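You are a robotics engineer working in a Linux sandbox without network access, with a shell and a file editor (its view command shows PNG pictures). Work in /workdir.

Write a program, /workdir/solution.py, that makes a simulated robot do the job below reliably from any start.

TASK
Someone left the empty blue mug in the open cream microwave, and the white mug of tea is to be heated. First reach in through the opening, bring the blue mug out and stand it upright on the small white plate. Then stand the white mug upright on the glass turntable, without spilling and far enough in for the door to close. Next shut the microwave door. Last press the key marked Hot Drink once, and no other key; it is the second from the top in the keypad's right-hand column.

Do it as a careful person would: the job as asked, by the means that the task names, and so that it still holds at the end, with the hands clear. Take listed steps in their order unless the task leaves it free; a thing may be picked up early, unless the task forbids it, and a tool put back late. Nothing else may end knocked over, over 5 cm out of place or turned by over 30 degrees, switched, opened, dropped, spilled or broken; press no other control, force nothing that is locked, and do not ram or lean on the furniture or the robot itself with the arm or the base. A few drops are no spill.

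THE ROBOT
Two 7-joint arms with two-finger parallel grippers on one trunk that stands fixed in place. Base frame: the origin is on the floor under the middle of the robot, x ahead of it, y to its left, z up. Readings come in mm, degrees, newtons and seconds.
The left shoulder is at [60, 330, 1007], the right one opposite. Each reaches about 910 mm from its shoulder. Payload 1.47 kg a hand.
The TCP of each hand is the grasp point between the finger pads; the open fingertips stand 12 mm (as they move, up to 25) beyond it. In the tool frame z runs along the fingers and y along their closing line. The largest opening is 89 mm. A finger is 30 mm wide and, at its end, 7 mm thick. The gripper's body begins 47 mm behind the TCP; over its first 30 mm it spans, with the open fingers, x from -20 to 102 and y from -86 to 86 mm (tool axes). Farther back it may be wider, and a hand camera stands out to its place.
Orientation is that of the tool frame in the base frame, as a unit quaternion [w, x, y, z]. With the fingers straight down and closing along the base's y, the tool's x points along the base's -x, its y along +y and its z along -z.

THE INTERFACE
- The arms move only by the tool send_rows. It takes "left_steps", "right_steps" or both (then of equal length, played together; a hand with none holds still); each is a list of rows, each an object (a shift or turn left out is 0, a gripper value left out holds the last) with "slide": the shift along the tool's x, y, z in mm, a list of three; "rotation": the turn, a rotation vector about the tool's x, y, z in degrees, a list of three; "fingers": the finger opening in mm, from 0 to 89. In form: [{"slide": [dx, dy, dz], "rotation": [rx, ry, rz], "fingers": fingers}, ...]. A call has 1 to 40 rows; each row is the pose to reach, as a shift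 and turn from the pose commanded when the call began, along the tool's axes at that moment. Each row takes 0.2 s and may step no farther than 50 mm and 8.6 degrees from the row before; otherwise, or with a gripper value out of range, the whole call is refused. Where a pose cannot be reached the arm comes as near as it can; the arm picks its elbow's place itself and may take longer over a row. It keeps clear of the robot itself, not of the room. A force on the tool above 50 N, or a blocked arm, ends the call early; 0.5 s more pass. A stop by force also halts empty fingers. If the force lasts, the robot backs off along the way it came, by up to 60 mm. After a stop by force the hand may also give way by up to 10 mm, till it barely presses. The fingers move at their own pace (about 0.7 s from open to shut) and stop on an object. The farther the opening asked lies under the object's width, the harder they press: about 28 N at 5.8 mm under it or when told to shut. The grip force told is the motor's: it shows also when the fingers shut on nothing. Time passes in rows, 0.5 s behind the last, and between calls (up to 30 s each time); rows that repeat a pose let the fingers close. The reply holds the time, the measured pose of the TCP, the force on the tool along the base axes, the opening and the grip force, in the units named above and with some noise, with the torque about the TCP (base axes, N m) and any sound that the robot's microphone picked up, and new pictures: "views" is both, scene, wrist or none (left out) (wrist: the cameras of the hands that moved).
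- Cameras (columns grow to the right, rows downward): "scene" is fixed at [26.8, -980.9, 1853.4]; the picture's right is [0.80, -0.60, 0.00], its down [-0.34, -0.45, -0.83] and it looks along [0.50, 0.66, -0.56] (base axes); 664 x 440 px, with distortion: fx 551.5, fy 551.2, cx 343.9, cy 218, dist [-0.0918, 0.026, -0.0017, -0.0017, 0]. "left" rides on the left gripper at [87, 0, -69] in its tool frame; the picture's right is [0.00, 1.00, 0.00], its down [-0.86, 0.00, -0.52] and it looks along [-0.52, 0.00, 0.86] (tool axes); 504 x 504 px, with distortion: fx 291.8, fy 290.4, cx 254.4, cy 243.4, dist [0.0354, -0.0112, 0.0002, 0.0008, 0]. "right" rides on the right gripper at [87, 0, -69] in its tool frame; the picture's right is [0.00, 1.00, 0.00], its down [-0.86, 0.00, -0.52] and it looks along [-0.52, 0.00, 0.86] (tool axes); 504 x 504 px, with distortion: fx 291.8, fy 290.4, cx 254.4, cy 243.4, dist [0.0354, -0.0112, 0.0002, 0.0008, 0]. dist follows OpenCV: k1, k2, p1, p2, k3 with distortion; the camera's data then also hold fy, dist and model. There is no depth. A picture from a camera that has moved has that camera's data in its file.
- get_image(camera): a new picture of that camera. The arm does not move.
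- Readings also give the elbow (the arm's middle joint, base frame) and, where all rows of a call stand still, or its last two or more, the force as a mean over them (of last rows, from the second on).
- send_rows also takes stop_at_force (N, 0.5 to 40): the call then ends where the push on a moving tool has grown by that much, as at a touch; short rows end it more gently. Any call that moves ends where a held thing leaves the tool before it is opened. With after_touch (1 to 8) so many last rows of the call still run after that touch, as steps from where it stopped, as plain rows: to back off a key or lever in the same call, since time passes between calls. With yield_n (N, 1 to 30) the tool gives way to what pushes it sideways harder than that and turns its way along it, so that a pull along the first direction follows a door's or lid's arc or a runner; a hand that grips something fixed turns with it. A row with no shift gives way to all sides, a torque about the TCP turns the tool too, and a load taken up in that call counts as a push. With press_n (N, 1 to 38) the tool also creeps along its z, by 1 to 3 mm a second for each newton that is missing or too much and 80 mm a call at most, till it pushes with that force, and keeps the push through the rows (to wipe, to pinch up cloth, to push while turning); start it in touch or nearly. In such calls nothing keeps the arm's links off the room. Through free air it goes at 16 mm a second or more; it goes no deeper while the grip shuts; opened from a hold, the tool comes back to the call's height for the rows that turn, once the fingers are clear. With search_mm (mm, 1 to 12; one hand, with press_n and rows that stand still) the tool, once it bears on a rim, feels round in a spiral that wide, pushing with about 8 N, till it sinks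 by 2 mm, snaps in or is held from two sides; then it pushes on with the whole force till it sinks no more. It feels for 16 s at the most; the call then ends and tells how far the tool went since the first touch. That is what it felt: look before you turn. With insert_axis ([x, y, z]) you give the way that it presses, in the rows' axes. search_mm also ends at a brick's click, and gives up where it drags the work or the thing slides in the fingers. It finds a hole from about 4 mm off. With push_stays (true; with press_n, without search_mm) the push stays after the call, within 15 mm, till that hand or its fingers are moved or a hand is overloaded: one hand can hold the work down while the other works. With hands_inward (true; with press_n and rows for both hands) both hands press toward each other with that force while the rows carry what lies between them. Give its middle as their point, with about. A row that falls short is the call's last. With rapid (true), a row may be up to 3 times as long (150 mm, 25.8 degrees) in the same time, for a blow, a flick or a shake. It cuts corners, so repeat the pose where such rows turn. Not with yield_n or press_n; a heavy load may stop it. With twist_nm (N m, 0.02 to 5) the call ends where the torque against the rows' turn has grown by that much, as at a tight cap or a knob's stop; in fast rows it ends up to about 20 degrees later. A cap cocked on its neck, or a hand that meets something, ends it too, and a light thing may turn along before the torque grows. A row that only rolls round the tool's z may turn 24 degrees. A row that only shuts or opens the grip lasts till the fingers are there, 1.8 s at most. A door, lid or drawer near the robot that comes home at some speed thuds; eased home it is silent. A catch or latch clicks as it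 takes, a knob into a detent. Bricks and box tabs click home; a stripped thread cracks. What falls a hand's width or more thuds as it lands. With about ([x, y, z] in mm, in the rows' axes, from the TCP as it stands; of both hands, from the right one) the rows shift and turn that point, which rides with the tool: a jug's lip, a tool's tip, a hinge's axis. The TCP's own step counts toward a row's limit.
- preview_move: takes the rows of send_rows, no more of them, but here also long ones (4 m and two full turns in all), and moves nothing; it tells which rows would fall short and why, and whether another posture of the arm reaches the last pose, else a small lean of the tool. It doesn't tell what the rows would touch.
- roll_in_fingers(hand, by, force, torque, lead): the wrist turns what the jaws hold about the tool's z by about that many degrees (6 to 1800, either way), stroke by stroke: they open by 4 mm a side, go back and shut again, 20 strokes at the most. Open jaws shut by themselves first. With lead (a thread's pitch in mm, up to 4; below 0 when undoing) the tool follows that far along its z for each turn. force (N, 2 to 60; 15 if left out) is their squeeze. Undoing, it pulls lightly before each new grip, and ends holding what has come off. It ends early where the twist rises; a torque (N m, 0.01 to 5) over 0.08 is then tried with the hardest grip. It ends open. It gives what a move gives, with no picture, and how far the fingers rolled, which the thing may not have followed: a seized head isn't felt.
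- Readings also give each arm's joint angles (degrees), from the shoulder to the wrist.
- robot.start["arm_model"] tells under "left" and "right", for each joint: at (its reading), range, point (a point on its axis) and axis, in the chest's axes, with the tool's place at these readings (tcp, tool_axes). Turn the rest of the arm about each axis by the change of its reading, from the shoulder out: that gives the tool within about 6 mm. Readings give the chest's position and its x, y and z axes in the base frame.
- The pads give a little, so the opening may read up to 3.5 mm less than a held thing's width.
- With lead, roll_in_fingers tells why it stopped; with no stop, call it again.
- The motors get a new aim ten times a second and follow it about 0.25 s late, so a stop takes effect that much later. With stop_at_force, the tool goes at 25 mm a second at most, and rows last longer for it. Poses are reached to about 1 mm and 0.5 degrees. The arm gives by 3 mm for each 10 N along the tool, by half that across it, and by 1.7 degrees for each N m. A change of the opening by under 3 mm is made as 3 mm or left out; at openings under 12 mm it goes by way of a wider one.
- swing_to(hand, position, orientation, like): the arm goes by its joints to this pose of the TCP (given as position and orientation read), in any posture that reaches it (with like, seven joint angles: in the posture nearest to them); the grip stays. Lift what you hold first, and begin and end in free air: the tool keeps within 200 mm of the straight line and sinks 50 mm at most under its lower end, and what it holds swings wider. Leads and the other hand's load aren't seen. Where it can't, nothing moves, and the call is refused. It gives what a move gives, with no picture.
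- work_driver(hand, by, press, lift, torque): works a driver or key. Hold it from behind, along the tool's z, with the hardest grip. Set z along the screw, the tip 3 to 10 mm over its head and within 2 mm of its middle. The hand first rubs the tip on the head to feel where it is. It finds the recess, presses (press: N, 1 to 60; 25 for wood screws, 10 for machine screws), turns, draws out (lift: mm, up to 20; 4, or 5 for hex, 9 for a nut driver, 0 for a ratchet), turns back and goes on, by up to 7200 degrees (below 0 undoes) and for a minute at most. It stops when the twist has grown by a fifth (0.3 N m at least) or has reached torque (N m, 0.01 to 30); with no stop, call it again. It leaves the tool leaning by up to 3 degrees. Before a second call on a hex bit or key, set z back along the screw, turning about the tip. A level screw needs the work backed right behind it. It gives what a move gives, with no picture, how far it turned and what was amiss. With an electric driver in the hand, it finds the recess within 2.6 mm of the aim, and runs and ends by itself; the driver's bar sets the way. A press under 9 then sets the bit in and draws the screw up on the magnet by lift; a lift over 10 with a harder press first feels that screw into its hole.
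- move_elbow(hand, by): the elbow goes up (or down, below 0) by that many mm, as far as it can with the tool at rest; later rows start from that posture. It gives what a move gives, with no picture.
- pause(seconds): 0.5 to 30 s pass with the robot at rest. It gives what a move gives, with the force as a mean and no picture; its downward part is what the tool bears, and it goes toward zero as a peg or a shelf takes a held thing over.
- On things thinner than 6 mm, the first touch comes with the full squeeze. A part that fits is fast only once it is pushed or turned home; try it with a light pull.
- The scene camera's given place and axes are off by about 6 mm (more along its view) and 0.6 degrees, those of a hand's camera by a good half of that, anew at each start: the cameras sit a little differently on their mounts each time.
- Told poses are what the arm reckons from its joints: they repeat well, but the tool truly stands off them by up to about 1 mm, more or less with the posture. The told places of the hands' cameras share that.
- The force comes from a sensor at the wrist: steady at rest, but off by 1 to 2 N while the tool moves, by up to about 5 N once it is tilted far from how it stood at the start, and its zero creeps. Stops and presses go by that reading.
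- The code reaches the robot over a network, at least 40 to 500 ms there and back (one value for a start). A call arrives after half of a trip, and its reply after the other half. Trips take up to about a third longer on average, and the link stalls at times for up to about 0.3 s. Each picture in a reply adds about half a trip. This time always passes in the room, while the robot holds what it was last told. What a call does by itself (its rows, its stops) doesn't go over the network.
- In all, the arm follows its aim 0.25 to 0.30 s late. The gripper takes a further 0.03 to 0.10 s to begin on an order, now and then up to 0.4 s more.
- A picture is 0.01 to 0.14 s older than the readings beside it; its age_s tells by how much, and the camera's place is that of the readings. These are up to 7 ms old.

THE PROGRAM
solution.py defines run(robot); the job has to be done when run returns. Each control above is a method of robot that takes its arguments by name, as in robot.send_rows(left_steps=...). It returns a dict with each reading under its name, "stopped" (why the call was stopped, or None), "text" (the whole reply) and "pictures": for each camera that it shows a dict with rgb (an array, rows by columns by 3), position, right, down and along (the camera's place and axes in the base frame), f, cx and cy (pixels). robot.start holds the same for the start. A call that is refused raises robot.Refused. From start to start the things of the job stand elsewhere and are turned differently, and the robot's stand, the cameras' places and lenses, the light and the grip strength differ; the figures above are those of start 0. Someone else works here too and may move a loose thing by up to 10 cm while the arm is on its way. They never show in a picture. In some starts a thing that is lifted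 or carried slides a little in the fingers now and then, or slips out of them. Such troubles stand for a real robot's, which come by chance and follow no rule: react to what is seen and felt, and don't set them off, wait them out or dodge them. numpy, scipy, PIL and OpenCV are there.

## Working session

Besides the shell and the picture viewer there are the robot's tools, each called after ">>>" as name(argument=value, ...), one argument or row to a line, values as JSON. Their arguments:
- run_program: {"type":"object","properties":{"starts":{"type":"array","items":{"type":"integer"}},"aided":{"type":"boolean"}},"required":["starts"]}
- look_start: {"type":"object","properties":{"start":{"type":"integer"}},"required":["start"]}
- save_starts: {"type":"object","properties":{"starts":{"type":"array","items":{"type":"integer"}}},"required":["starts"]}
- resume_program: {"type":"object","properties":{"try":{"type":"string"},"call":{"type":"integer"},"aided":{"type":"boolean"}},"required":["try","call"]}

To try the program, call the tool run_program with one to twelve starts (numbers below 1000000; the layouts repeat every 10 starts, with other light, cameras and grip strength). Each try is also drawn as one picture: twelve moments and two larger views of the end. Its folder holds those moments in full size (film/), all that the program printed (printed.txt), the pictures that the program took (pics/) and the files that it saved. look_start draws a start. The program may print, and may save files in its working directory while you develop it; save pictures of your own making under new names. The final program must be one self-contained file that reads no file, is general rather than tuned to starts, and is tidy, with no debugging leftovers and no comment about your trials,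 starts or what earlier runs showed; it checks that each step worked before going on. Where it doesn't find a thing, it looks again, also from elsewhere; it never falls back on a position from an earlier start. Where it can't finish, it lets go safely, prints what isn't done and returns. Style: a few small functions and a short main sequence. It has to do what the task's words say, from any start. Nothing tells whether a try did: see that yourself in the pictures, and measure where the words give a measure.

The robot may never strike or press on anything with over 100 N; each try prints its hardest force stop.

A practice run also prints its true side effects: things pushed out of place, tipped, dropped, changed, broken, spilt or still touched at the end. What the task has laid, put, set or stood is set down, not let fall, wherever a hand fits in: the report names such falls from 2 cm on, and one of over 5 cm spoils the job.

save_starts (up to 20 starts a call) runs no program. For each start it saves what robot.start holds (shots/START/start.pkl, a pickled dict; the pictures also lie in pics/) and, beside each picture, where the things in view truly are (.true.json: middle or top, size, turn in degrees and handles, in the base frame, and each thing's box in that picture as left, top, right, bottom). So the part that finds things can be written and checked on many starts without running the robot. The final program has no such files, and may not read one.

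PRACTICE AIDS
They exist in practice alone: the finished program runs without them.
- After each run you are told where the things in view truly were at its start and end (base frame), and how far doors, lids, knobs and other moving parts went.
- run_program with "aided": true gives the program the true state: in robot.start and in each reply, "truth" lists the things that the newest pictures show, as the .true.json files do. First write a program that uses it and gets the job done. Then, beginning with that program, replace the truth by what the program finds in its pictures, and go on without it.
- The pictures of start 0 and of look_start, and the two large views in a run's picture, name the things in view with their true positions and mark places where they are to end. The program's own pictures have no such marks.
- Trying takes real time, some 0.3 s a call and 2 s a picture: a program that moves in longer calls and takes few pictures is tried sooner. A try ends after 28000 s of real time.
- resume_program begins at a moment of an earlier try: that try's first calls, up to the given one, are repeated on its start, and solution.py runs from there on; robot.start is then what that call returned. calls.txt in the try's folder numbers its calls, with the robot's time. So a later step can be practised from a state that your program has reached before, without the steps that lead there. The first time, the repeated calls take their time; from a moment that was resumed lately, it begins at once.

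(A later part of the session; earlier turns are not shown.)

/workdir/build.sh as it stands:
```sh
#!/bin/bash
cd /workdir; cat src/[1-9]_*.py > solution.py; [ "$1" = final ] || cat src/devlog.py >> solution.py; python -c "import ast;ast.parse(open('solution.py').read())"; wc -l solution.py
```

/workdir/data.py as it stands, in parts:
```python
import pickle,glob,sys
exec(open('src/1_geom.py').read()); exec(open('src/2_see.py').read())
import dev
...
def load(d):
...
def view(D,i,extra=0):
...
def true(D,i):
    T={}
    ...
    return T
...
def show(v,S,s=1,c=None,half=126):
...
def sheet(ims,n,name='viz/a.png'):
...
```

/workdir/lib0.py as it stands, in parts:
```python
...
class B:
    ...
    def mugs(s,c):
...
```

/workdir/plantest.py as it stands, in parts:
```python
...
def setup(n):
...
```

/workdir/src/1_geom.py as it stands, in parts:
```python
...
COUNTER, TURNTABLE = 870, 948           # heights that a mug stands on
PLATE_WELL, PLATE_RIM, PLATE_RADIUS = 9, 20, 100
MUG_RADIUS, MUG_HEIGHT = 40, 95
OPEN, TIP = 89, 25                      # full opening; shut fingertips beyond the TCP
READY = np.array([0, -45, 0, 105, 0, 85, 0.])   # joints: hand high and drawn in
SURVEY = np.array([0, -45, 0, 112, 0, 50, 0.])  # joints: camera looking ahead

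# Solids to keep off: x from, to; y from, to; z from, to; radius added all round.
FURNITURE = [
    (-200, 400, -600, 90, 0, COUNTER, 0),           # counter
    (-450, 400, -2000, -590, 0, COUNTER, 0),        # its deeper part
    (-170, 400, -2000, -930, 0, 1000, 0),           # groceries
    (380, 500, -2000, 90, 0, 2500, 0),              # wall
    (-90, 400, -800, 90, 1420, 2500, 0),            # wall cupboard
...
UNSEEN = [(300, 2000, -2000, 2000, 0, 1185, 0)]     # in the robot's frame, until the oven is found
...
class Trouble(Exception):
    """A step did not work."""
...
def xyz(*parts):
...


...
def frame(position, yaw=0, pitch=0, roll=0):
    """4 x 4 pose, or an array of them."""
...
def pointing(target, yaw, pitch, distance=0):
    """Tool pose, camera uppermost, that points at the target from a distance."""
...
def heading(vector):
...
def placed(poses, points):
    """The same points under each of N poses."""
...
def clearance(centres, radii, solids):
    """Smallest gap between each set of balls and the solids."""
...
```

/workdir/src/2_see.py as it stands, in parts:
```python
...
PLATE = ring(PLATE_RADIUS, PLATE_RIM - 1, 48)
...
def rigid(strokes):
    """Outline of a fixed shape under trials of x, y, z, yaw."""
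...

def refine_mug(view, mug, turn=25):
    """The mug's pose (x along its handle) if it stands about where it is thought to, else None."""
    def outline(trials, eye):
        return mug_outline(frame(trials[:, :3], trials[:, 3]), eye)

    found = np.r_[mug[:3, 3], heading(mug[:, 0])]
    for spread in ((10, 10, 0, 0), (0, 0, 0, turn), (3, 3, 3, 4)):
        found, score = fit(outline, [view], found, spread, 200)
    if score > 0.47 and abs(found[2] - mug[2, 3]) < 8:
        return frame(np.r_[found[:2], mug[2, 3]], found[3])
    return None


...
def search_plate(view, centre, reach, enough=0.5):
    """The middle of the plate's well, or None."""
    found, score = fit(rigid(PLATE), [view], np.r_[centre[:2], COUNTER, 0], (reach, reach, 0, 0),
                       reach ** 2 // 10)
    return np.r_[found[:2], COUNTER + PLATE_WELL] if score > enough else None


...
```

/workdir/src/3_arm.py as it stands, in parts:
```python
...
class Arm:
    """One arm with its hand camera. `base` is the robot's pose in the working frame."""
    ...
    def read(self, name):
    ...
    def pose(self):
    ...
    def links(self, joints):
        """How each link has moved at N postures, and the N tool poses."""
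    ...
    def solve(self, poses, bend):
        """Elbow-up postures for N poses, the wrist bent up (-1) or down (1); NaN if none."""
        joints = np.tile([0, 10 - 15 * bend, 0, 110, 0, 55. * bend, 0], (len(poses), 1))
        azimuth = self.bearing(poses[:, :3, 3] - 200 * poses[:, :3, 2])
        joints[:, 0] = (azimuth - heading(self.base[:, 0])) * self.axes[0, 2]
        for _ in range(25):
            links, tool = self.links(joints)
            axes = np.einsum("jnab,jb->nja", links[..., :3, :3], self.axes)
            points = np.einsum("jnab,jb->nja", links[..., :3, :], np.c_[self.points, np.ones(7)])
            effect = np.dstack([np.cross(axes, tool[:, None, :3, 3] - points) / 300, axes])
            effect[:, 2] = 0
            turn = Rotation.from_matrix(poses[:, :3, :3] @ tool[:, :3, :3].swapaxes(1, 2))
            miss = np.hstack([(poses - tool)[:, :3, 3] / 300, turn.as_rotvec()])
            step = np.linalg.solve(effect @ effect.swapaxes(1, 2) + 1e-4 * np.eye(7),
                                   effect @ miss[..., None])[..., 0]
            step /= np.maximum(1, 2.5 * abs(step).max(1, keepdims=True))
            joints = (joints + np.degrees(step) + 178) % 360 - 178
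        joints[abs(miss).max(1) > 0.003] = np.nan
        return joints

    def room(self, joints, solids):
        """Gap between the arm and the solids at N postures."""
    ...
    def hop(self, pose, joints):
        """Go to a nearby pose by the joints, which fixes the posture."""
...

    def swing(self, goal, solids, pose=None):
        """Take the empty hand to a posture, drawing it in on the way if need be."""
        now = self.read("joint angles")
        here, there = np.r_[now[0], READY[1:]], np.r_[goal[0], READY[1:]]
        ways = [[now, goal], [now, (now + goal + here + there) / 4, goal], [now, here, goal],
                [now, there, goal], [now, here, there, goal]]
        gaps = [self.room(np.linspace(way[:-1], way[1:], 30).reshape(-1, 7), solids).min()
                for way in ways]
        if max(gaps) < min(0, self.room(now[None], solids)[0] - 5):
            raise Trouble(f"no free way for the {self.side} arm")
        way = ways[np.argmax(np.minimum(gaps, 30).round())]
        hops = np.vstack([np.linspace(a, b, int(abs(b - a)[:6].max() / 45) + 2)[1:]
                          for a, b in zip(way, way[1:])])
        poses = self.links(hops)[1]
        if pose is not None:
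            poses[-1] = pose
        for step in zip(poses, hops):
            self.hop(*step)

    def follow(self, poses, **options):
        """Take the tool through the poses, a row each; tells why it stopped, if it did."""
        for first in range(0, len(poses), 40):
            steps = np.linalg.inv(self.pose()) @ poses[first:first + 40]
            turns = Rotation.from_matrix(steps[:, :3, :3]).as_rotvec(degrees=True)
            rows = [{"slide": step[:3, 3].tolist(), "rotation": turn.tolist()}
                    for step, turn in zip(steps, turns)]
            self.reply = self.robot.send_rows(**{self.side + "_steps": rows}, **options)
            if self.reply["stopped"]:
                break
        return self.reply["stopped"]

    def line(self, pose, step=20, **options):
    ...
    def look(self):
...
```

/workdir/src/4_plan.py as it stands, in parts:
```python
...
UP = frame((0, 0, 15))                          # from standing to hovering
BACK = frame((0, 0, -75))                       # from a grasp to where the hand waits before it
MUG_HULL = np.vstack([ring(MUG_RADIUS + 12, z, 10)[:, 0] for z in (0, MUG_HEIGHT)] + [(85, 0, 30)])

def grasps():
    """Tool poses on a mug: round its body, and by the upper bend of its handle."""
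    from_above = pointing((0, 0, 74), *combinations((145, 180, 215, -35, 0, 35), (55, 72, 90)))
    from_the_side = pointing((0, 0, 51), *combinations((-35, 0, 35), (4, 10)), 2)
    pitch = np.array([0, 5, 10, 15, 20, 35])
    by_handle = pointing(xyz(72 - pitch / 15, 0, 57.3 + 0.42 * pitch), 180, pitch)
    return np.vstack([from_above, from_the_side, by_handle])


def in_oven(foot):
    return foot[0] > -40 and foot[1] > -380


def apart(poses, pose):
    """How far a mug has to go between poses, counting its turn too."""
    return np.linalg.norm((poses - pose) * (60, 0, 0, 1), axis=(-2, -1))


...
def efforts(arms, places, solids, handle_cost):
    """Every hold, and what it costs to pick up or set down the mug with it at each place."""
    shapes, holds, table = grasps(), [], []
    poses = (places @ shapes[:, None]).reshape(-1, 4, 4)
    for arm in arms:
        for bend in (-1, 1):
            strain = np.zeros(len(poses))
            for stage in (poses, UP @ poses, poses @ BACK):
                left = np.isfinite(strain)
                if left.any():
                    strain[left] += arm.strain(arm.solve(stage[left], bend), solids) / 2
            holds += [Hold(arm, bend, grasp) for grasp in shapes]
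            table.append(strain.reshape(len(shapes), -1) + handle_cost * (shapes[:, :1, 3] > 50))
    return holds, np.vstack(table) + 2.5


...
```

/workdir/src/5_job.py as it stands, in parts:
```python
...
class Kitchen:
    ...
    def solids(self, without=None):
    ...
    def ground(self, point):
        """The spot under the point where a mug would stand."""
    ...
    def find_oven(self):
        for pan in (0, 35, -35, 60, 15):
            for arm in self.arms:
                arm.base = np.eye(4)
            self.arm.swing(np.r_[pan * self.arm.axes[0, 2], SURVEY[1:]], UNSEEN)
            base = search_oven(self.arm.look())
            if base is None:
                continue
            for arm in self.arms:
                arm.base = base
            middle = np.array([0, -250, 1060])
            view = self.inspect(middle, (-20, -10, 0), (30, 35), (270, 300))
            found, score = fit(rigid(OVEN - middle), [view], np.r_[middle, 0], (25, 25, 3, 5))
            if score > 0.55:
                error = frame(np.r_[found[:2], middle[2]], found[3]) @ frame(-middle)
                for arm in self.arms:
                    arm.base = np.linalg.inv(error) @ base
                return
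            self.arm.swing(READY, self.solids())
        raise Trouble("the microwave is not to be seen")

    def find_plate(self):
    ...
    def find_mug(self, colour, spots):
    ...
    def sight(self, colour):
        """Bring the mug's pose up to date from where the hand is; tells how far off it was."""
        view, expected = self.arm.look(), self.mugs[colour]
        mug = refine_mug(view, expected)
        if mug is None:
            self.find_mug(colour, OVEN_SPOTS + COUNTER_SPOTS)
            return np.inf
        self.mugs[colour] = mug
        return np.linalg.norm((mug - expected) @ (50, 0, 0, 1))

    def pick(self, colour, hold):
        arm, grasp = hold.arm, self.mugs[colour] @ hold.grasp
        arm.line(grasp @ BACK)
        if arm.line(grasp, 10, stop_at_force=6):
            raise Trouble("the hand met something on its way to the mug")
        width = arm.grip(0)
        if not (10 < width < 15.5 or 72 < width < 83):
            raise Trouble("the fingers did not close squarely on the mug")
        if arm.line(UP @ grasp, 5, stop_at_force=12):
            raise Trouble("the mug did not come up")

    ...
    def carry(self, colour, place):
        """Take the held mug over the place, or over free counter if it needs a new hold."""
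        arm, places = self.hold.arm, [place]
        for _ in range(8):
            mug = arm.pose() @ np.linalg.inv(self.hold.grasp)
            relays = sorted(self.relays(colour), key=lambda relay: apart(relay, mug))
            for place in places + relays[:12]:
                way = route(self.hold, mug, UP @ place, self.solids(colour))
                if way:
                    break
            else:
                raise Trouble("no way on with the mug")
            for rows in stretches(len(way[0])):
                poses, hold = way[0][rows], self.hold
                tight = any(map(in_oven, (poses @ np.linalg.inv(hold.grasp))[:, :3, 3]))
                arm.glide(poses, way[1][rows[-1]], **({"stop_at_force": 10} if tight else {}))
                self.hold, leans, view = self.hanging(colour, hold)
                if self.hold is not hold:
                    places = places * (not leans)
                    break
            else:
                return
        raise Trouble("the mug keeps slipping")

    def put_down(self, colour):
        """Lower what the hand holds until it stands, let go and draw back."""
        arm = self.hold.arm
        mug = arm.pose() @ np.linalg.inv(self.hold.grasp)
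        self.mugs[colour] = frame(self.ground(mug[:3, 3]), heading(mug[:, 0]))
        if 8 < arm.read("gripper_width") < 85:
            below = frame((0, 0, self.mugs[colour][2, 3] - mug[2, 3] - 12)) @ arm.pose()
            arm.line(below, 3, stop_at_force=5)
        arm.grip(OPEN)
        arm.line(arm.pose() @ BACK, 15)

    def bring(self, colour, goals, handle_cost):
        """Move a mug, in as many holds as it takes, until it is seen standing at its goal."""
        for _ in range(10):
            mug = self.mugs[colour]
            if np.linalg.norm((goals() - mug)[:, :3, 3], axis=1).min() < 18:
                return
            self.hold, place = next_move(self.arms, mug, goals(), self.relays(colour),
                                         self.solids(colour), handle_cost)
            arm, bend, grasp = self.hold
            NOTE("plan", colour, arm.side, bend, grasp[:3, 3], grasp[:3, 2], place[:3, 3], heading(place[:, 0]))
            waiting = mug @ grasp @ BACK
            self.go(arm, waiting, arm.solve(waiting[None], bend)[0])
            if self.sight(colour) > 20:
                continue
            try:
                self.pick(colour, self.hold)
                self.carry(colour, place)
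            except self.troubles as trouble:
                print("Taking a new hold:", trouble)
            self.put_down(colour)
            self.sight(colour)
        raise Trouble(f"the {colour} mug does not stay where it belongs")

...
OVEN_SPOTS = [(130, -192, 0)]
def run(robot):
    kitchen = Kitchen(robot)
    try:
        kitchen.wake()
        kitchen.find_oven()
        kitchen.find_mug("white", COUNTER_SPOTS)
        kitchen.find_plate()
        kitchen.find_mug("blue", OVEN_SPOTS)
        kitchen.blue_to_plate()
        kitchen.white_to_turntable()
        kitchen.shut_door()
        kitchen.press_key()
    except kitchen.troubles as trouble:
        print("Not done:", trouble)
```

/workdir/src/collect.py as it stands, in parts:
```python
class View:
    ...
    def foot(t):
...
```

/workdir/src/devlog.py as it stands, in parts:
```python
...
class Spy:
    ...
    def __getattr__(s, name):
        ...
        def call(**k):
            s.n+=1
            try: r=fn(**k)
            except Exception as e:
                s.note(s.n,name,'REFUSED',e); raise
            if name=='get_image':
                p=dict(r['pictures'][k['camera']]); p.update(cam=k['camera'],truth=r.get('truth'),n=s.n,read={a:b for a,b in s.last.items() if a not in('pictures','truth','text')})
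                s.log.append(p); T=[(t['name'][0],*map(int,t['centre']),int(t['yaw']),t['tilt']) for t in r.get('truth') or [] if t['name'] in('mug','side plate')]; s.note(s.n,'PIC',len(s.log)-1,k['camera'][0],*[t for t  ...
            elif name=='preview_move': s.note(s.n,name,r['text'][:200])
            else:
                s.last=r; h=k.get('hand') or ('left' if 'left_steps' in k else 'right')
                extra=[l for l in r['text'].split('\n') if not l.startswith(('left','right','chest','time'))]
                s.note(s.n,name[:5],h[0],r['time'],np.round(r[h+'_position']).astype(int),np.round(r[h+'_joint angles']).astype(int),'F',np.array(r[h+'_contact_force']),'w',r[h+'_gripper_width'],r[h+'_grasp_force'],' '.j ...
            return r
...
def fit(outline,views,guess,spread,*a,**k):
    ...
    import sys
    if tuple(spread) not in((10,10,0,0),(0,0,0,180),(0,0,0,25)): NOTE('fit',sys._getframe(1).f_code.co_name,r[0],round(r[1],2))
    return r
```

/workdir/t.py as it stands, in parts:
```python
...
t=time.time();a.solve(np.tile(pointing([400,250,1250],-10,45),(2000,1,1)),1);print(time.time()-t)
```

```bash
cd /workdir; ls -la --time-style=full-iso runs/011_*/film.png; for d in runs/011_*; do echo $d; grep -E "plan|hang|stopped|REFUS|sound|heard" $d/trace.txt | sed 's/  */ /g; s/stopped in row \([0-9]*\).*changed by.*/touch\1/' | cut -c1-150 | tr '\n' ' ' | sed 's/# plan/\n plan/g; s/# hang//g'; echo; done
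```

```text
-rw-r--r-- 1 agent agent 1307512 1970-01-01 00:00:00.000000000 +0000 runs/011_start19/film.png
-rw-r--r-- 1 agent agent 1395935 1970-01-01 00:00:00.000000000 +0000 runs/011_start7/film.png
-rw-r--r-- 1 agent agent 1125262 1970-01-01 00:00:00.000000000 +0000 runs/011_start8/film.png
runs/011_start19
 
 plan blue left -1 [71.3 0. 61.5] [-1. 0. -0.2] [-115. -410. 870.] 180.0   [-1.2 -1.2 0.8] 0.5   [-1.4 -0.5 0.8] 0.2   [-4.3 -1.2 -5.7] 3.4   [-0.4 0.3 -0.2] 3.4   [0.3 0.5 0.2] 3.4 43 send_ l 83.2 [497 92 936] [ 50 30 3 144 53 -78 -5] F [ 0.4 0.4 -1.4] w 13.7 27.9 touch8  
 plan blue right 1 [69.7 0. 72. ] [-0.8 0. -0.6] [ 261. -762.7 879. ] 150.0   [-0.9 -0.4 -0.3] 0.4   [-2.1 -0.4 -4. ] 2.5   [-2.2 1.3 -4. ] 2.2   [-3.5 2.3 -7.8] 4.4   [-1.9 0.1 -0. ] 5.2   [-0.9 1. -1.1] 4.7 72 send_ r 136.9 [ 880 -234 954] [ 17 55 -8 57 -55 38 82] F [ 0.3 -0.3 -2.2] w 13.7 28.2 touch10  
 plan white left 1 [ 0. 0. 74.] [ 0. -0. -1.] [-115. -570. 870.] -40.00000000000002   [ 1. 0.4 -0.9] 0.4   [-1.7 2.4 -7.6] 2.1   [-0.1 -0.4 0.1] 1.7 93 send_ l 179.9 [566 -71 951] [43 36 -7 69 4 74 -4] F [ 0.9 -0.2 -2.5] w 77.1 28.0 touch9  
 plan white left 1 [-2. 0. 51.3] [ 1. -0. -0.2] [ 130. -192. 948.] 0.0 109 swing_to REFUSED it found no way there; nothing moved 110 send_ l 219.2 [564 -70 921] [ 48 42 4 120 33 -66 -13] F [ 0.9 0.5 -3.2] w 76.4 27.6 touch8  
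 plan white left 1 [-2. 0. 51.3] [ 1. -0. -0.2] [ 130. -192. 948.] 0.0 117 send_ l 237.3 [555 -47 929] [ 22 40 -2 121 -44 -67 14] F [ 0.3 0.4 -1.3] w 88.9 0.1 the left forearm leant on something, up to 17 N stops so far:   
 plan white left -1 [-1.6 -1.1 51.3] [ 0.8 0.6 -0.2] [ 130. -192. 948.] -40.00000000000002 124 send_ l 256.2 [547 -33 929] [ 18 40 -1 121 -50 -68 15] F [ 0.9 0.4 -1.3] w 88.9 0.1 the left forearm leant on something, up to 20 N stops so far:  
runs/011_start7
 
 plan blue left -1 [71.3 0. 61.5] [-1. 0. -0.2] [-115. -250. 870.] -160.00000000000003 
runs/011_start8
```

```bash
cd /workdir; T(){ sed 's/  */ /g; s/stopped in row \([0-9]*\).*changed by.*/touch\1/; s/\[ /[/g' runs/$1/trace.txt | cut -c1-140; }; T 011_start7 | tail -6; echo; T 011_start8 | tail -3; echo; T 011_start19 | sed -n '/^34 /,/^43 /p;/^101 /,$p' | grep -v "fit held"
```

```text
 # fit refine_mug [98.2 -200.3 948.5 -159.5] 0.7
 # plan blue left -1 [71.3 0. 61.5] [-1. 0. -0.2] [-115. -250. 870.] -160.00000000000003
27 swing r 58.1 [699 114 1202] [41 26 -1 83 38 -7 -29] F [0.1 -0.4 -0.3] w 88.8 0.0 
28 swing r 60.4 [623 28 1313] [33 3 -2 91 24 23 -19] F [-0.1 0. -0.5] w 88.8 0.0 
29 swing r 62.0 [500 -103 1352] [23 -21 0 98 12 54 -9] F [-0.4 -0.4 -0.5] w 88.8 0.1 
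30 swing r 63.5 [352 -330 1331] [0 -45 0 105 0 85 0] F [-0.1 0.1 -0.2] w 88.8 0.1 

18 swing l 47.0 [761 418 1127] [-5 20 -3 78 4 46 -4] F [0.1 -0.4 -0.2] w 88.7 0.0 
19 PIC 6 l
 # fit search_plate [129.2 -783.2 870. 0. ] 0.91

34 send_ l 72.2 [527 278 964] [28 21 4 152 54 -77 -7] F [0.5 0.5 -3.1] w 13.7 28.0 
35 PIC 9 l ('m', 576, 294, 951, -160, 0)
 # hang [-1.4 -0.5 0.8] 0.2
36 send_ l 74.9 [508 184 950] [35 25 9 150 54 -80 -7] F [0.6 0.2 -3.1] w 13.7 27.9 
37 PIC 10 l ('m', 558, 191, 933, -171, 4)
 # hang [-4.3 -1.2 -5.7] 3.4
38 send_ l 77.2 [503 139 955] [38 25 11 148 54 -79 -9] F [0.7 0.5 -3.2] w 13.7 28.0 
39 swing l 78.3 [502 139 956] [48 24 1 148 55 -76 -7] F [0.6 -0.2 -3.3] w 13.7 27.9 
40 PIC 11 l ('m', 552, 141, 939, -176, 4)
 # hang [-0.4 0.3 -0.2] 3.4
41 send_ l 80.4 [498 92 952] [50 26 3 145 54 -76 -8] F [0.5 0.1 -3.3] w 13.7 28.1 
42 PIC 12 l ('m', 548, 91, 935, 179, 4)
 # hang [0.3 0.5 0.2] 3.4
43 send_ l 83.2 [497 92 936] [50 30 3 144 53 -78 -5] F [0.4 0.4 -1.4] w 13.7 27.9 touch8
101 swing l 201.9 [550 -62 1030] [37 11 0 133 -3 -33 0] F [0.7 0.5 -1.1] w 88.9 0.1 
102 swing l 203.5 [506 -21 934] [36 30 1 143 -4 -73 0] F [1.2 0.1 -1.2] w 88.9 0.0 
103 PIC 27 l
 # fit refine_mug [-112.4 -572.3 870.4 -16.5] 0.65
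104 send_ l 206.8 [494 -48 935] [52 35 8 131 44 -73 -13] F [1. 0.2 -0.7] w 88.9 0.0 
105 send_ l 211.2 [562 -71 920] [50 43 4 117 40 -66 -15] F [1.1 0.4 -0.9] w 88.9 0.1 
106 send_ l 212.7 [562 -71 921] [50 43 4 117 40 -66 -15] F [1.4 0.1 -1.1] w 76.4 28.0 
107 send_ l 214.2 [563 -71 937] [50 40 5 118 42 -64 -17] F [0.9 0.1 -4.1] w 76.4 27.8 
108 send_ l 216.9 [563 -70 935] [48 39 4 121 34 -64 -14] F [0.7 0.4 -4.6] w 76.4 27.7 
109 swing_to REFUSED it found no way there; nothing moved
110 send_ l 219.2 [564 -70 921] [48 42 4 120 33 -66 -13] F [0.9 0.5 -3.2] w 76.4 27.6 touch8
111 send_ l 220.2 [564 -70 921] [48 42 4 120 33 -66 -13] F [0.7 0.4 -0.9] w 88.9 0.0 
112 send_ l 221.8 [494 -44 934] [50 34 7 135 37 -73 -11] F [0.7 0. -0.7] w 88.9 0.0 
113 PIC 28 l ('m', 577, -84, 917, -46, 0)
 # fit refine_mug [-111.4 -572.6 870.6 -40.9] 0.66
 # plan white left 1 [-2. 0. 51.3] [1. -0. -0.2] [130. -192. 948.] 0.0
114 swing l 232.1 [509 -22 934] [35 31 0 142 -6 -73 1] F [0.6 0.2 -0.7] w 88.9 0.0 
115 PIC 29 l
 # fit refine_mug [-111.1 -573.2 870.3 -60.3] 0.65
116 send_ l 234.5 [530 -6 934] [21 36 -5 130 -47 -72 13] F [0.8 0.4 -1.4] w 88.9 0.1 
117 send_ l 237.3 [555 -47 929] [22 40 -2 121 -44 -67 14] F [0.3 0.4 -1.3] w 88.9 0.1 the left forearm leant on something, up to 17 N stops 
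118 send_ l 238.2 [555 -47 929] [22 40 -2 121 -44 -67 14] F [0.5 0.3 -1.1] w 88.9 0.1 the left forearm leant on something, up to 13 N stops 
119 send_ l 240.0 [519 18 941] [18 33 -5 134 -49 -73 12] F [0.8 0.3 -1.2] w 88.9 0.0 the left forearm leant on something, up to 10 N stops s
120 PIC 30 l
 # fit refine_mug [-111. -573.9 870. -80.4] 0.67
 # plan white left -1 [-1.6 -1.1 51.3] [0.8 0.6 -0.2] [130. -192. 948.] -40.00000000000002
121 swing l 251.8 [513 -18 935] [29 31 1 141 -17 -72 2] F [1.3 0. -0.8] w 88.9 0.0 stops so far: 1
122 PIC 31 l
 # fit refine_mug [-111.2 -573.6 870.5 -98.6] 0.65
123 send_ l 254.1 [534 -4 934] [17 37 -3 126 -52 -71 14] F [0.4 0.3 -1. ] w 88.9 0.0 stops so far: 1
124 send_ l 256.2 [547 -33 929] [18 40 -1 121 -50 -68 15] F [0.9 0.4 -1.3] w 88.9 0.1 the left forearm leant on something, up to 20 N stops 
125 send_ l 257.0 [547 -32 930] [18 40 -1 121 -50 -68 15] F [0.8 0.6 -1.2] w 88.9 0.0 stops so far: 2
126 send_ l 258.9 [515 34 942] [14 33 -4 133 -57 -74 13] F [0.6 0.4 -1.1] w 88.9 0.0 stops so far: 2
127 PIC 32 l
 # fit refine_mug [-122. -523.1 875.6 -116.9] 0.15
```

```bash
cd /workdir && python - <<'E'
s=open('src/3_arm.py').read()
a=s.index("    def swing"); b=s.index("    def follow")
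s=s[:a]+'''    def swing(self, goal, solids, pose=None):
        """Take the empty hand to a posture by the best of many ways that draw it in a little."""
        now, random = self.read("joint angles"), np.random.default_rng(0)
        ends = np.array([now, goal])
        drawn_in = np.c_[ends[:, :1], [READY[1:]] * 2]
        detours = drawn_in - ends + random.normal(0, (35, 15, 0, 25, 35, 25, 0), (400, 2, 7))
        vias = ends + detours * random.uniform(-0.4, 1, (400, 2, 1)).clip(0)
        ways = np.hstack([[[now]] * 400, vias.clip(*self.limits + [[5], [-5]]), [[goal]] * 400])
        postures = np.linspace(ways[:, :-1], ways[:, 1:], 14, axis=2)
        gaps = self.room(postures.reshape(-1, 7), solids).reshape(400, -1)
        turns = abs(np.diff(ways, axis=1))[..., :6].max(2)
        risk = ((50 - gaps).clip(0) ** 2).reshape(400, 3, -1).mean(2) / 100
        best = np.argmin((turns * (1 + risk) + 15 * (turns > 1)).sum(1)
                         - 25 * gaps.min(1).clip(max=25))
        if gaps[best].min() < min(3, gaps[best, 0] - 3):
            raise Trouble(f"no free way for the {self.side} arm")
        hops = [np.linspace(a, b, int(turn / 50) + 2)[1:]
                for a, b, turn in zip(ways[best], ways[best, 1:], turns[best]) if turn > 1]
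        hops = np.vstack(hops or [goal])
        poses = self.links(hops)[1]
        if pose is not None:
            poses[-1] = pose
        for step in zip(poses, hops):
            self.hop(*step)

'''+s[b:]
s=s.replace("joints[abs(miss).max(1) > 0.003] = np.nan","joints[(abs(miss).max(1) > 0.003) | (bend * joints[:, 5] < -10)] = np.nan")
open('src/3_arm.py','w').write(s)
s=open('src/1_geom.py').read()
s=s.replace("[0, -45, 0, 105, 0, 85, 0.]","[0, -45, 0, 110, 0, 58, 0.]").replace("SURVEY = np.array([0, -45, 0, 112, 0, 50, 0.])  # joints: camera looking ahead\n","")
open('src/1_geom.py','w').write(s)
s=open('src/2_see.py').read()
s=s.replace("def refine_mug(view, mug, turn=25):","def refine_mug(view, mug, turn):").replace("(0, 0, 0, turn), (3, 3, 3, 4))","(0, 0, 0, turn), (3, 3, 3, min(turn, 4)))")
open('src/2_see.py','w').write(s)
s=open('src/5_job.py').read()
s=s.replace('''            self.arm.swing(np.r_[pan * self.arm.axes[0, 2], SURVEY[1:]], UNSEEN)
''','''            if pan:
                self.arm.swing(np.r_[pan * self.arm.axes[0, 2], READY[1:]], UNSEEN)
''')
s=s.replace("mug = refine_mug(view, expected)","mug = refine_mug(view, expected, 25 if by_handle(self.hold.grasp) else 0.01)")
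s=s.replace('''        kitchen.find_mug("blue", OVEN_SPOTS)
''','').replace('''        kitchen.find_oven()
''','''        kitchen.find_oven()
        kitchen.find_mug("blue", OVEN_SPOTS)
''')
open('src/5_job.py','w').write(s)
s=open('src/4_plan.py').read()
s=s.replace("    by_handle = pointing(","    pinches = pointing(").replace("from_the_side, by_handle])","from_the_side, pinches])")
s=s.replace('''def in_oven(''','''def by_handle(grasp):
    return grasp[..., 0, 3] > MUG_RADIUS


def in_oven(''').replace("handle_cost * (shapes[:, :1, 3] > 50)","handle_cost * by_handle(shapes[:, None])")
open('src/4_plan.py','w').write(s)
s=open('src/devlog.py').read()
s=s.replace("if tuple(spread) not in((10,10,0,0),(0,0,0,180),(0,0,0,25))","if tuple(spread)!=(10,10,0,0) and spread[0]")
open('src/devlog.py','w').write(s)
E
cat > t4.py <<'E'
__name__='x'; exec(open('data.py').read()); exec(open('plantest.py').read())
k=setup(9); a=k.arms[0]
print(a.room(np.array([[22,40,-2,121,-44,-67,14],[18,33,-5,134,-49,-73,12],[18,40,-1,121,-50,-68,15],[21,36,-5,130,-47,-72,13],[17,37,-3,126,-52,-71,14],[14,33,-4,133,-57,-74,13]],float),FURNITURE))
L,T=a.links(np.array([[22,40,-2,121,-44,-67,14.],[18,33,-5,134,-49,-73,12],[14,33,-4,133,-57,-74,13]])); print(placed(L[4],a.points[5]), placed(L[3],a.balls))
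D=load('runs/011_start19'); ims=[]
for i,p in enumerate(D['log']):
    if p['n'] in(71,75,103):
        v=view(D,i); t=true(D,i)['plate']; r=[fit(rigid(PLATE),[v],np.r_[t[:3],0],(s,s,0,0),s*s//10+50) for s in(8,110)]; print(t,[(x[0][:2],round(x[1],2)) for x in r])
        ims.append(show(v,PLATE+t[:3],.8))
sheet(ims,3)
E
rm -f viz/a.png; python t4.py
```

```text
[-18.2   7.  -17.9  -6.6 -11.5   3.2]
[[-231.9 -316.2  899.3]
 [-273.6 -254.9  908.6]
 [-264.7 -237.6  911. ]] [[[-423.3 -302.3 1196.8]
  [-392.9 -217.6 1198.8]
  [-260.1 -308.1  984.3]
  [-285.2 -300.9 1059.9]
  [-313.4 -292.8 1145. ]]

 [[-436.3 -278.5 1222.2]
  [-415.9 -191.  1226.4]
  [-294.4 -254.3  996.1]
  [-312.9 -253.8 1074. ]
  [-333.7 -253.3 1161.5]]

 [[-430.6 -266.2 1222.5]
  [-415.  -177.6 1226. ]
  [-286.8 -237.1  998.3]
  [-306.5 -236.6 1075.8]
  [-328.6 -236.1 1163.1]]]
[ 260.4 -763.9  870.  -175.3] [(array([ 260.3, -766.4]), np.float64(0.35)), (array([ 260.4, -766.3]), np.float64(0.35))]
[ 260.4 -763.9  870.  -175.3] [(array([ 260.1, -766.2]), np.float64(0.65)), (array([ 260. , -766.2]), np.float64(0.65))]
[ 260.4 -763.9  870.  -175.3] [(array([ 263.4, -764.9]), np.float64(0.65)), (array([ 263.4, -765. ]), np.float64(0.65))]
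```

View /workdir/viz/a.png

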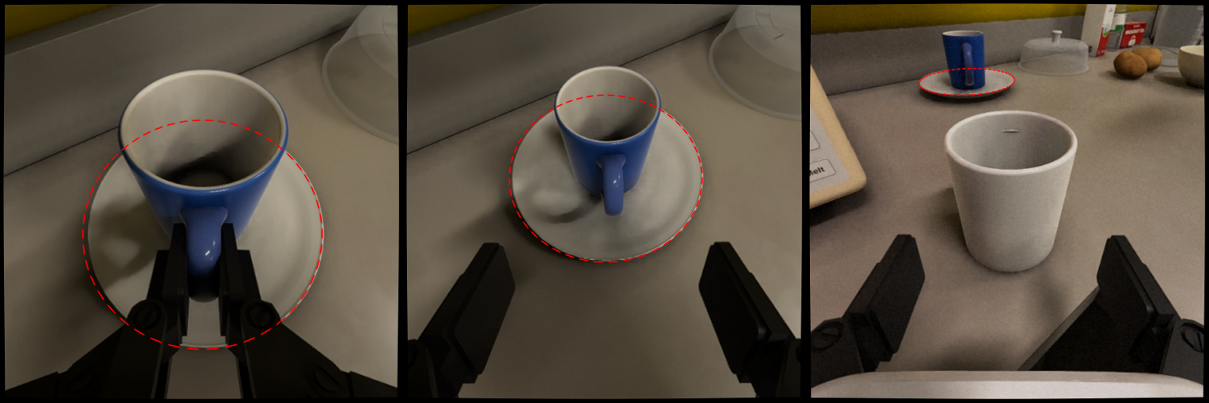

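```bash
cd /workdir && python - <<'E'
s=open('src/5_job.py').read()
s=s.replace('''            else:
                return
        raise Trouble("the mug keeps slipping")''','''            else:
                if not (on_plate(place) and self.plate_has_moved(view)):
                    return
                places = []
        raise Trouble("the mug keeps slipping")''')
s=s.replace('''    def pick(self''','''    def plate_has_moved(self, view):
        found = search_plate(view, self.plate, 115, enough=0.25)
        if found is None or np.linalg.norm(found - self.plate) < 12:
            return False
        self.plate = found
        return True

    def pick(self''')
s=s.replace('''            self.sight(colour)
        raise''','''            self.sight(colour)
            if on_plate(place) and search_plate(self.arm.look(), place[:3, 3], 12, 0.35) is None:
                self.find_plate()
        raise''')
open('src/5_job.py','w').write(s)
s=open('src/4_plan.py').read()
s=s.replace('''def apart(''','''def on_plate(mug):
    return mug[2, 3] == COUNTER + PLATE_WELL


def apart(''')
open('src/4_plan.py','w').write(s)
s=open('src/2_see.py').read()
s=s.replace("reach ** 2 // 10)","reach ** 2 // 10 + 100)")
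open('src/2_see.py','w').write(s)
E
cat > fake.py <<'E'
__name__='x'; exec(open('plantest.py').read())
import warnings; warnings.simplefilter('error')
class Fake:
    class Refused(Exception): pass
    def __init__(s,n,seed):
        k=setup(n); s.k=k; s.start=k.robot.start; s.r=dict(s.start); s.r['stopped']=None; s.A={a.side:a for a in k.arms}; s.held=None; s.t=0; s.gap=(99,); s.hops=0; s.doorphase=False; s.what=''
        rg=np.random.default_rng(seed*10+n)
        if seed:
            while True:
                w=['blue','white','plate'][seed%3]; a=rg.uniform(0,6.3); d=rg.uniform(40,100)*np.array([np.cos(a),np.sin(a),0])
                if w=='plate':
                    p=k.plate+d
                    if p[0]<275 and -830<p[1]<-612 and np.hypot(*(p-k.mugs['white'][:3,3])[:2])>185: k.plate=p; break
                else:
                    m=frame(d)@k.mugs[w]@frame((0,0,0),rg.uniform(-1,1)*TURN); p=m[:3,3]
                    if w=='blue' and np.hypot(p[0]-160,p[1]+192)<85 or w=='white' and (p[0]>-155 or p[1]<-635) and clearance(placed(m[None],MUG_HULL+[0,0,3]),0,k.solids(w))>1: k.mugs[w]=m; break
            s.what=f'{w}{p[:2].round()}'
    def set(s,h,q):
        a=s.A[h]; P=a.links(q[None])[1][0]; T=np.linalg.inv(a.base)@P
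        s.r=dict(s.r); s.r[h+'_joint angles']=q; s.r[h+'_position']=T[:3,3]; s.r[h+'_orientation']=np.roll(Rotation.from_matrix(T[:3,:3]).as_quat(),1)
        near=min(s.k.mugs,key=lambda c:np.linalg.norm(s.k.mugs[c][:3,3]+[0,0,60]-P[:3,3]))
        S=s.k.solids('door' if s.doorphase else near if np.linalg.norm(s.k.mugs[near][:3,3]+[0,0,60]-P[:3,3])<125 else None)
        s.gap=min(s.gap,(round(a.room(q[None],S)[0]),h,str(P[:3,3].round())))
        if s.held and s.held[0]==h: s.k.mugs[s.held[1]]=P@s.held[2]
        return P,near
    def swing_to(s,hand,like,**k):
        q0=np.array(s.r[hand+'_joint angles']); s.t+=1+abs(q0-like)[:6].max()/45; s.hops+=1
        for q in np.linspace(q0,like,8): s.set(hand,q)
        s.r['stopped']=None; return s.r
    def pause(s,**k): return s.r
    def send_rows(s,**k):
        h='left' if 'left_steps' in k else 'right'; a=s.A[h]; q=np.array(s.r[h+'_joint angles']); P0,near=s.set(h,q); s.t+=.8; P=P0; s.r['stopped']=None; s.r['text']='click beep'
        for row in k[h+'_steps']:
            if 'fingers' in row:
                G=np.linalg.inv(P0)@s.k.mugs[near]; w=row['fingers']; s.t+=.6; s.held=None
                if w==0 and np.linalg.norm(G[:3,3])<110: s.held=(h,near,G); w=13.6 if by_handle(np.linalg.inv(G)) else 77
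                s.r[h+'_gripper_width']=w; continue
            T=frame(row['slide']); T[:3,:3]=Rotation.from_rotvec(row['rotation'],degrees=True).as_matrix(); T=P0@T
            d=np.linalg.norm((T-P)[:3,3]); s.t+=max(.2,d/25*('stop_at_force' in k))
            for _ in range(3):
                L,tool=a.links(q[None]); ax=np.einsum('jab,jb->ja',L[:,0,:3,:3],a.axes); pt=np.einsum('jab,jb->ja',L[:,0,:3,:],np.c_[a.points,np.ones(7)])
                J=np.hstack([np.cross(ax,tool[0,:3,3]-pt)/300,ax]).T
                q=(q+np.degrees(J.T@np.linalg.solve(J@J.T+1e-4*np.eye(6),np.r_[(T-tool[0])[:3,3]/300,Rotation.from_matrix(T[:3,:3]@tool[0,:3,:3].T).as_rotvec()]))).clip(*a.limits)
            P,_=s.set(h,q)
            if np.linalg.norm((T-P)[:3,3])>5: print('SHORT',end=' ')
            if s.held and s.k.mugs[s.held[1]][2,3]<s.k.ground(s.k.mugs[s.held[1]][:3,3])[2]-1 or s.doorphase and (P@(13,0,25,1))[0]>(-14 if P[1,3]<-400 else -19): s.r['stopped']='the force on the tool changed'; break
        return s.r
TURN=0
def up(m): return frame(F.k.ground(m[:3,3]),heading(m[:,0]))
Arm.look=lambda a:a
def fit(o,v,g,sp,*a): return np.array(g,float),.9
def search_oven(v): return F.k.arms[0].base
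def search_plate(v,*a,**k): return F.k.plate
def search_mug(v,c,*a): return up(F.k.mugs[c])
def refine_mug(v,m,t): return up(min(F.k.mugs.values(),key=lambda x:apart(x,m)))
def held_mug(v,m): return m,0
def NOTE(*a):
    if a[0]=='plan': print(a[1][0]+a[2][0].upper(),'p' if a[4][0]>40 else 'b',round(np.degrees(np.arcsin(-a[5][2]))),a[6][:2].astype(int),sep='',end=' ')
    if a[0]=='no route': print('.',end='')
    if a[0]=='door': F.doorphase=True; print('door',np.min(a[1]).round(1),np.argmin(a[1]),end=' ')
if len(sys.argv)>3: exec(sys.argv[3])
for seed in eval(sys.argv[2]):
  for n in map(int,sys.argv[1]):
    F=Fake(n,seed); t=time.time(); print(n,F.what,end=' '); run(F); print('gap',*F.gap,'t',round(F.t),'hops',F.hops,'cpu',round(time.time()-t),flush=True)
E
cat > fk.sh <<'E'
export OMP_NUM_THREADS=1; cd /workdir; (python fake.py "$1" "$3" "${4:-pass}" > /tmp/a.txt 2>&1 & python fake.py "$2" "$3" "${4:-pass}" > /tmp/b.txt 2>&1; wait); cat /tmp/a.txt /tmp/b.txt | sed 's/  */ /g; s/\[ /[/g'
E
bash fk.sh 01234 56789 "[0]"
```

```text
Exception ignored in: <_io.FileIO name='shots/0/start.pkl' mode='rb' closefd=True>
Traceback (most recent call last):
 File "<string>", line 10, in setup
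ResourceWarning: unclosed file <_io.BufferedReader name='shots/0/start.pkl'>
0 bLp10[-115 -490] bRb55[71 -773] wRb90[-165 -638] wLb10[130 -192] door -2.9 12 gap -1 left [-41. -464. 1064.] t 230 hops 45 cpu 35
Exception ignored in: <_io.FileIO name='shots/1/start.pkl' mode='rb' closefd=True>
Traceback (most recent call last):
 File "<string>", line 10, in setup
ResourceWarning: unclosed file <_io.BufferedReader name='shots/1/start.pkl'>
1 bLp10[-115 -570] bRb72[87 -715] wRb90[-115 -570] wLb10[130 -192] door -2.9 12 Not done: no free way for the left arm
gap 12 left [74. -192. 1014.] t 164 hops 33 cpu 33
Exception ignored in: <_io.FileIO name='shots/2/start.pkl' mode='rb' closefd=True>
Traceback (most recent call last):
 File "<string>", line 10, in setup
ResourceWarning: unclosed file <_io.BufferedReader name='shots/2/start.pkl'>
2 .bLp10[-115 -410] .bRb55[126 -755] wRb90[-127 -639] wLb10[130 -192] door -2.9 12 Not done: no free way for the left arm
gap 12 left [74. -192. 1014.] t 171 hops 35 cpu 32
Exception ignored in: <_io.FileIO name='shots/3/start.pkl' mode='rb' closefd=True>
Traceback (most recent call last):
 File "<string>", line 10, in setup
ResourceWarning: unclosed file <_io.BufferedReader name='shots/3/start.pkl'>
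3 bLp10[-115 -490] bRb55[54 -726] wRb90[-115 -650] wLb10[130 -192] door -2.9 12 Not done: no free way for the left arm
gap 12 left [74. -192. 1014.] t 174 hops 37 cpu 31
Exception ignored in: <_io.FileIO name='shots/4/start.pkl' mode='rb' closefd=True>
Traceback (most recent call last):
 File "<string>", line 10, in setup
ResourceWarning: unclosed file <_io.BufferedReader name='shots/4/start.pkl'>
4 bLp10[-115 -410] bRb72[80 -703] wRb90[-118 -627] wLb10[130 -192] door -2.9 12 Not done: no free way for the left arm
gap 12 left [74. -192. 1014.] t 173 hops 35 cpu 32
Exception ignored in: <_io.FileIO name='shots/5/start.pkl' mode='rb' closefd=True>
Traceback (most recent call last):
 File "<string>", line 10, in setup
ResourceWarning: unclosed file <_io.BufferedReader name='shots/5/start.pkl'>
5 bLp5[-115 -490] bRp35[185 -697] wRb72[-115 -570] wLb10[130 -192] door -3.0 12 gap 6 left [-41. -472. 1067.] t 245 hops 49 cpu 39
Exception ignored in: <_io.FileIO name='shots/6/start.pkl' mode='rb' closefd=True>
Traceback (most recent call last):
 File "<string>", line 10, in setup
ResourceWarning: unclosed file <_io.BufferedReader name='shots/6/start.pkl'>
6 bRp5[-115 -250] bRp20[267 -704] wRb55[-115 -570] wLb10[130 -192] door -2.9 12 Not done: no free way for the left arm
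gap 12 left [78. -192. 1014.] t 161 hops 32 cpu 39
Exception ignored in: <_io.FileIO name='shots/7/start.pkl' mode='rb' closefd=True>
Traceback (most recent call last):
 File "<string>", line 10, in setup
ResourceWarning: unclosed file <_io.BufferedReader name='shots/7/start.pkl'>
7 bLp10[-115 -250] bRp20[155 -690] .......wRb55[-115 -570] wLb10[130 -192] door -3.0 12 gap 6 left [-41. -472. 1067.] t 250 hops 53 cpu 38
Exception ignored in: <_io.FileIO name='shots/8/start.pkl' mode='rb' closefd=True>
Traceback (most recent call last):
 File "<string>", line 10, in setup
ResourceWarning: unclosed file <_io.BufferedReader name='shots/8/start.pkl'>
8 .bLp15[134 -784] .wLb10[130 -192] door -3.2 13 Not done: no free way for the left arm
gap 4 left [68. -760. 940.] t 116 hops 27 cpu 17
Exception ignored in: <_io.FileIO name='shots/9/start.pkl' mode='rb' closefd=True>
Traceback (most recent call last):
 File "<string>", line 10, in setup
ResourceWarning: unclosed file <_io.BufferedReader name='shots/9/start.pkl'>
9 bLp10[-115 -410] bRp35[260 -763] wLb90[-115 -570] wLb10[130 -192] door -2.9 12 Not done: no free way for the left arm
gap 12 left [74. -192. 1014.] t 173 hops 37 cpu 36
```

```bash
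cd /workdir && python - <<'E'
s=open('src/4_plan.py').read()
s=s.replace('''BACK = frame((0, 0, -75))                       # from a grasp to where the hand waits before it
''','')
s=s.replace('''def in_oven(foot):
    return foot[0] > -40 and foot[1] > -380
''','''def in_oven(points):
    return (points[..., 0] > -40) & (points[..., 1] > -380)


def drawn_back(tools):
    """Where the open hand waits before and after a grasp: clear of the mug and out of the oven."""
    depth = np.where(in_oven(tools[..., 3]), tools[..., 0, 3], 0)
    return tools @ frame(xyz(0, 0, -np.maximum(75, depth)))
''').replace("poses @ BACK","drawn_back(poses)")
open('src/4_plan.py','w').write(s)
s=open('src/5_job.py').read()
s=s.replace("arm.line(grasp @ BACK)","arm.line(drawn_back(grasp))").replace("arm.line(arm.pose() @ BACK, 15)","arm.line(drawn_back(arm.pose()), 15)").replace("mug @ grasp @ BACK","drawn_back(mug @ grasp)")
s=s.replace("tight = any(map(in_oven, (poses @ np.linalg.inv(hold.grasp))[:, :3, 3]))","tight = in_oven((poses @ np.linalg.inv(hold.grasp))[..., 3]).any()")
open('src/5_job.py','w').write(s)
s=open('src/devlog.py').read()
s=s.replace("' '.join(extra)[:130])","' '.join(extra).replace(' hand): the force on the tool changed by as much as was asked',' TOUCH').replace('(the readings are from after the stop); the commanded pose is now the measured one','')[:250])")
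open('src/devlog.py','w').write(s)
E
sed -i "s/warnings.simplefilter('error')/warnings.simplefilter('error',RuntimeWarning)/" fake.py; bash fk.sh 13 68 "[0]"; ./build.sh
```

```text
1 bLp10[-115 -570] bRb72[87 -715] wRb90[-115 -570] wLb10[130 -192] door -2.9 12 gap -1 left [-41. -464. 1064.] t 230 hops 43 cpu 33
3 bLp10[-115 -490] bRb55[54 -726] wRb90[-115 -650] wLb10[130 -192] door -2.9 12 gap -1 left [-41. -464. 1064.] t 239 hops 47 cpu 30
6 bRp5[-115 -250] bRp20[267 -704] wRb55[-115 -570] wLb10[130 -192] door -2.9 12 gap -1 left [-41. -464. 1064.] t 229 hops 43 cpu 37
8 .bLp15[134 -784] ..wLb90[-115 -650] wLb10[130 -192] door -3.2 13 Not done: no free way for the left arm
gap 4 left [68. -760. 940.] t 150 hops 33 cpu 26
881 solution.py
```

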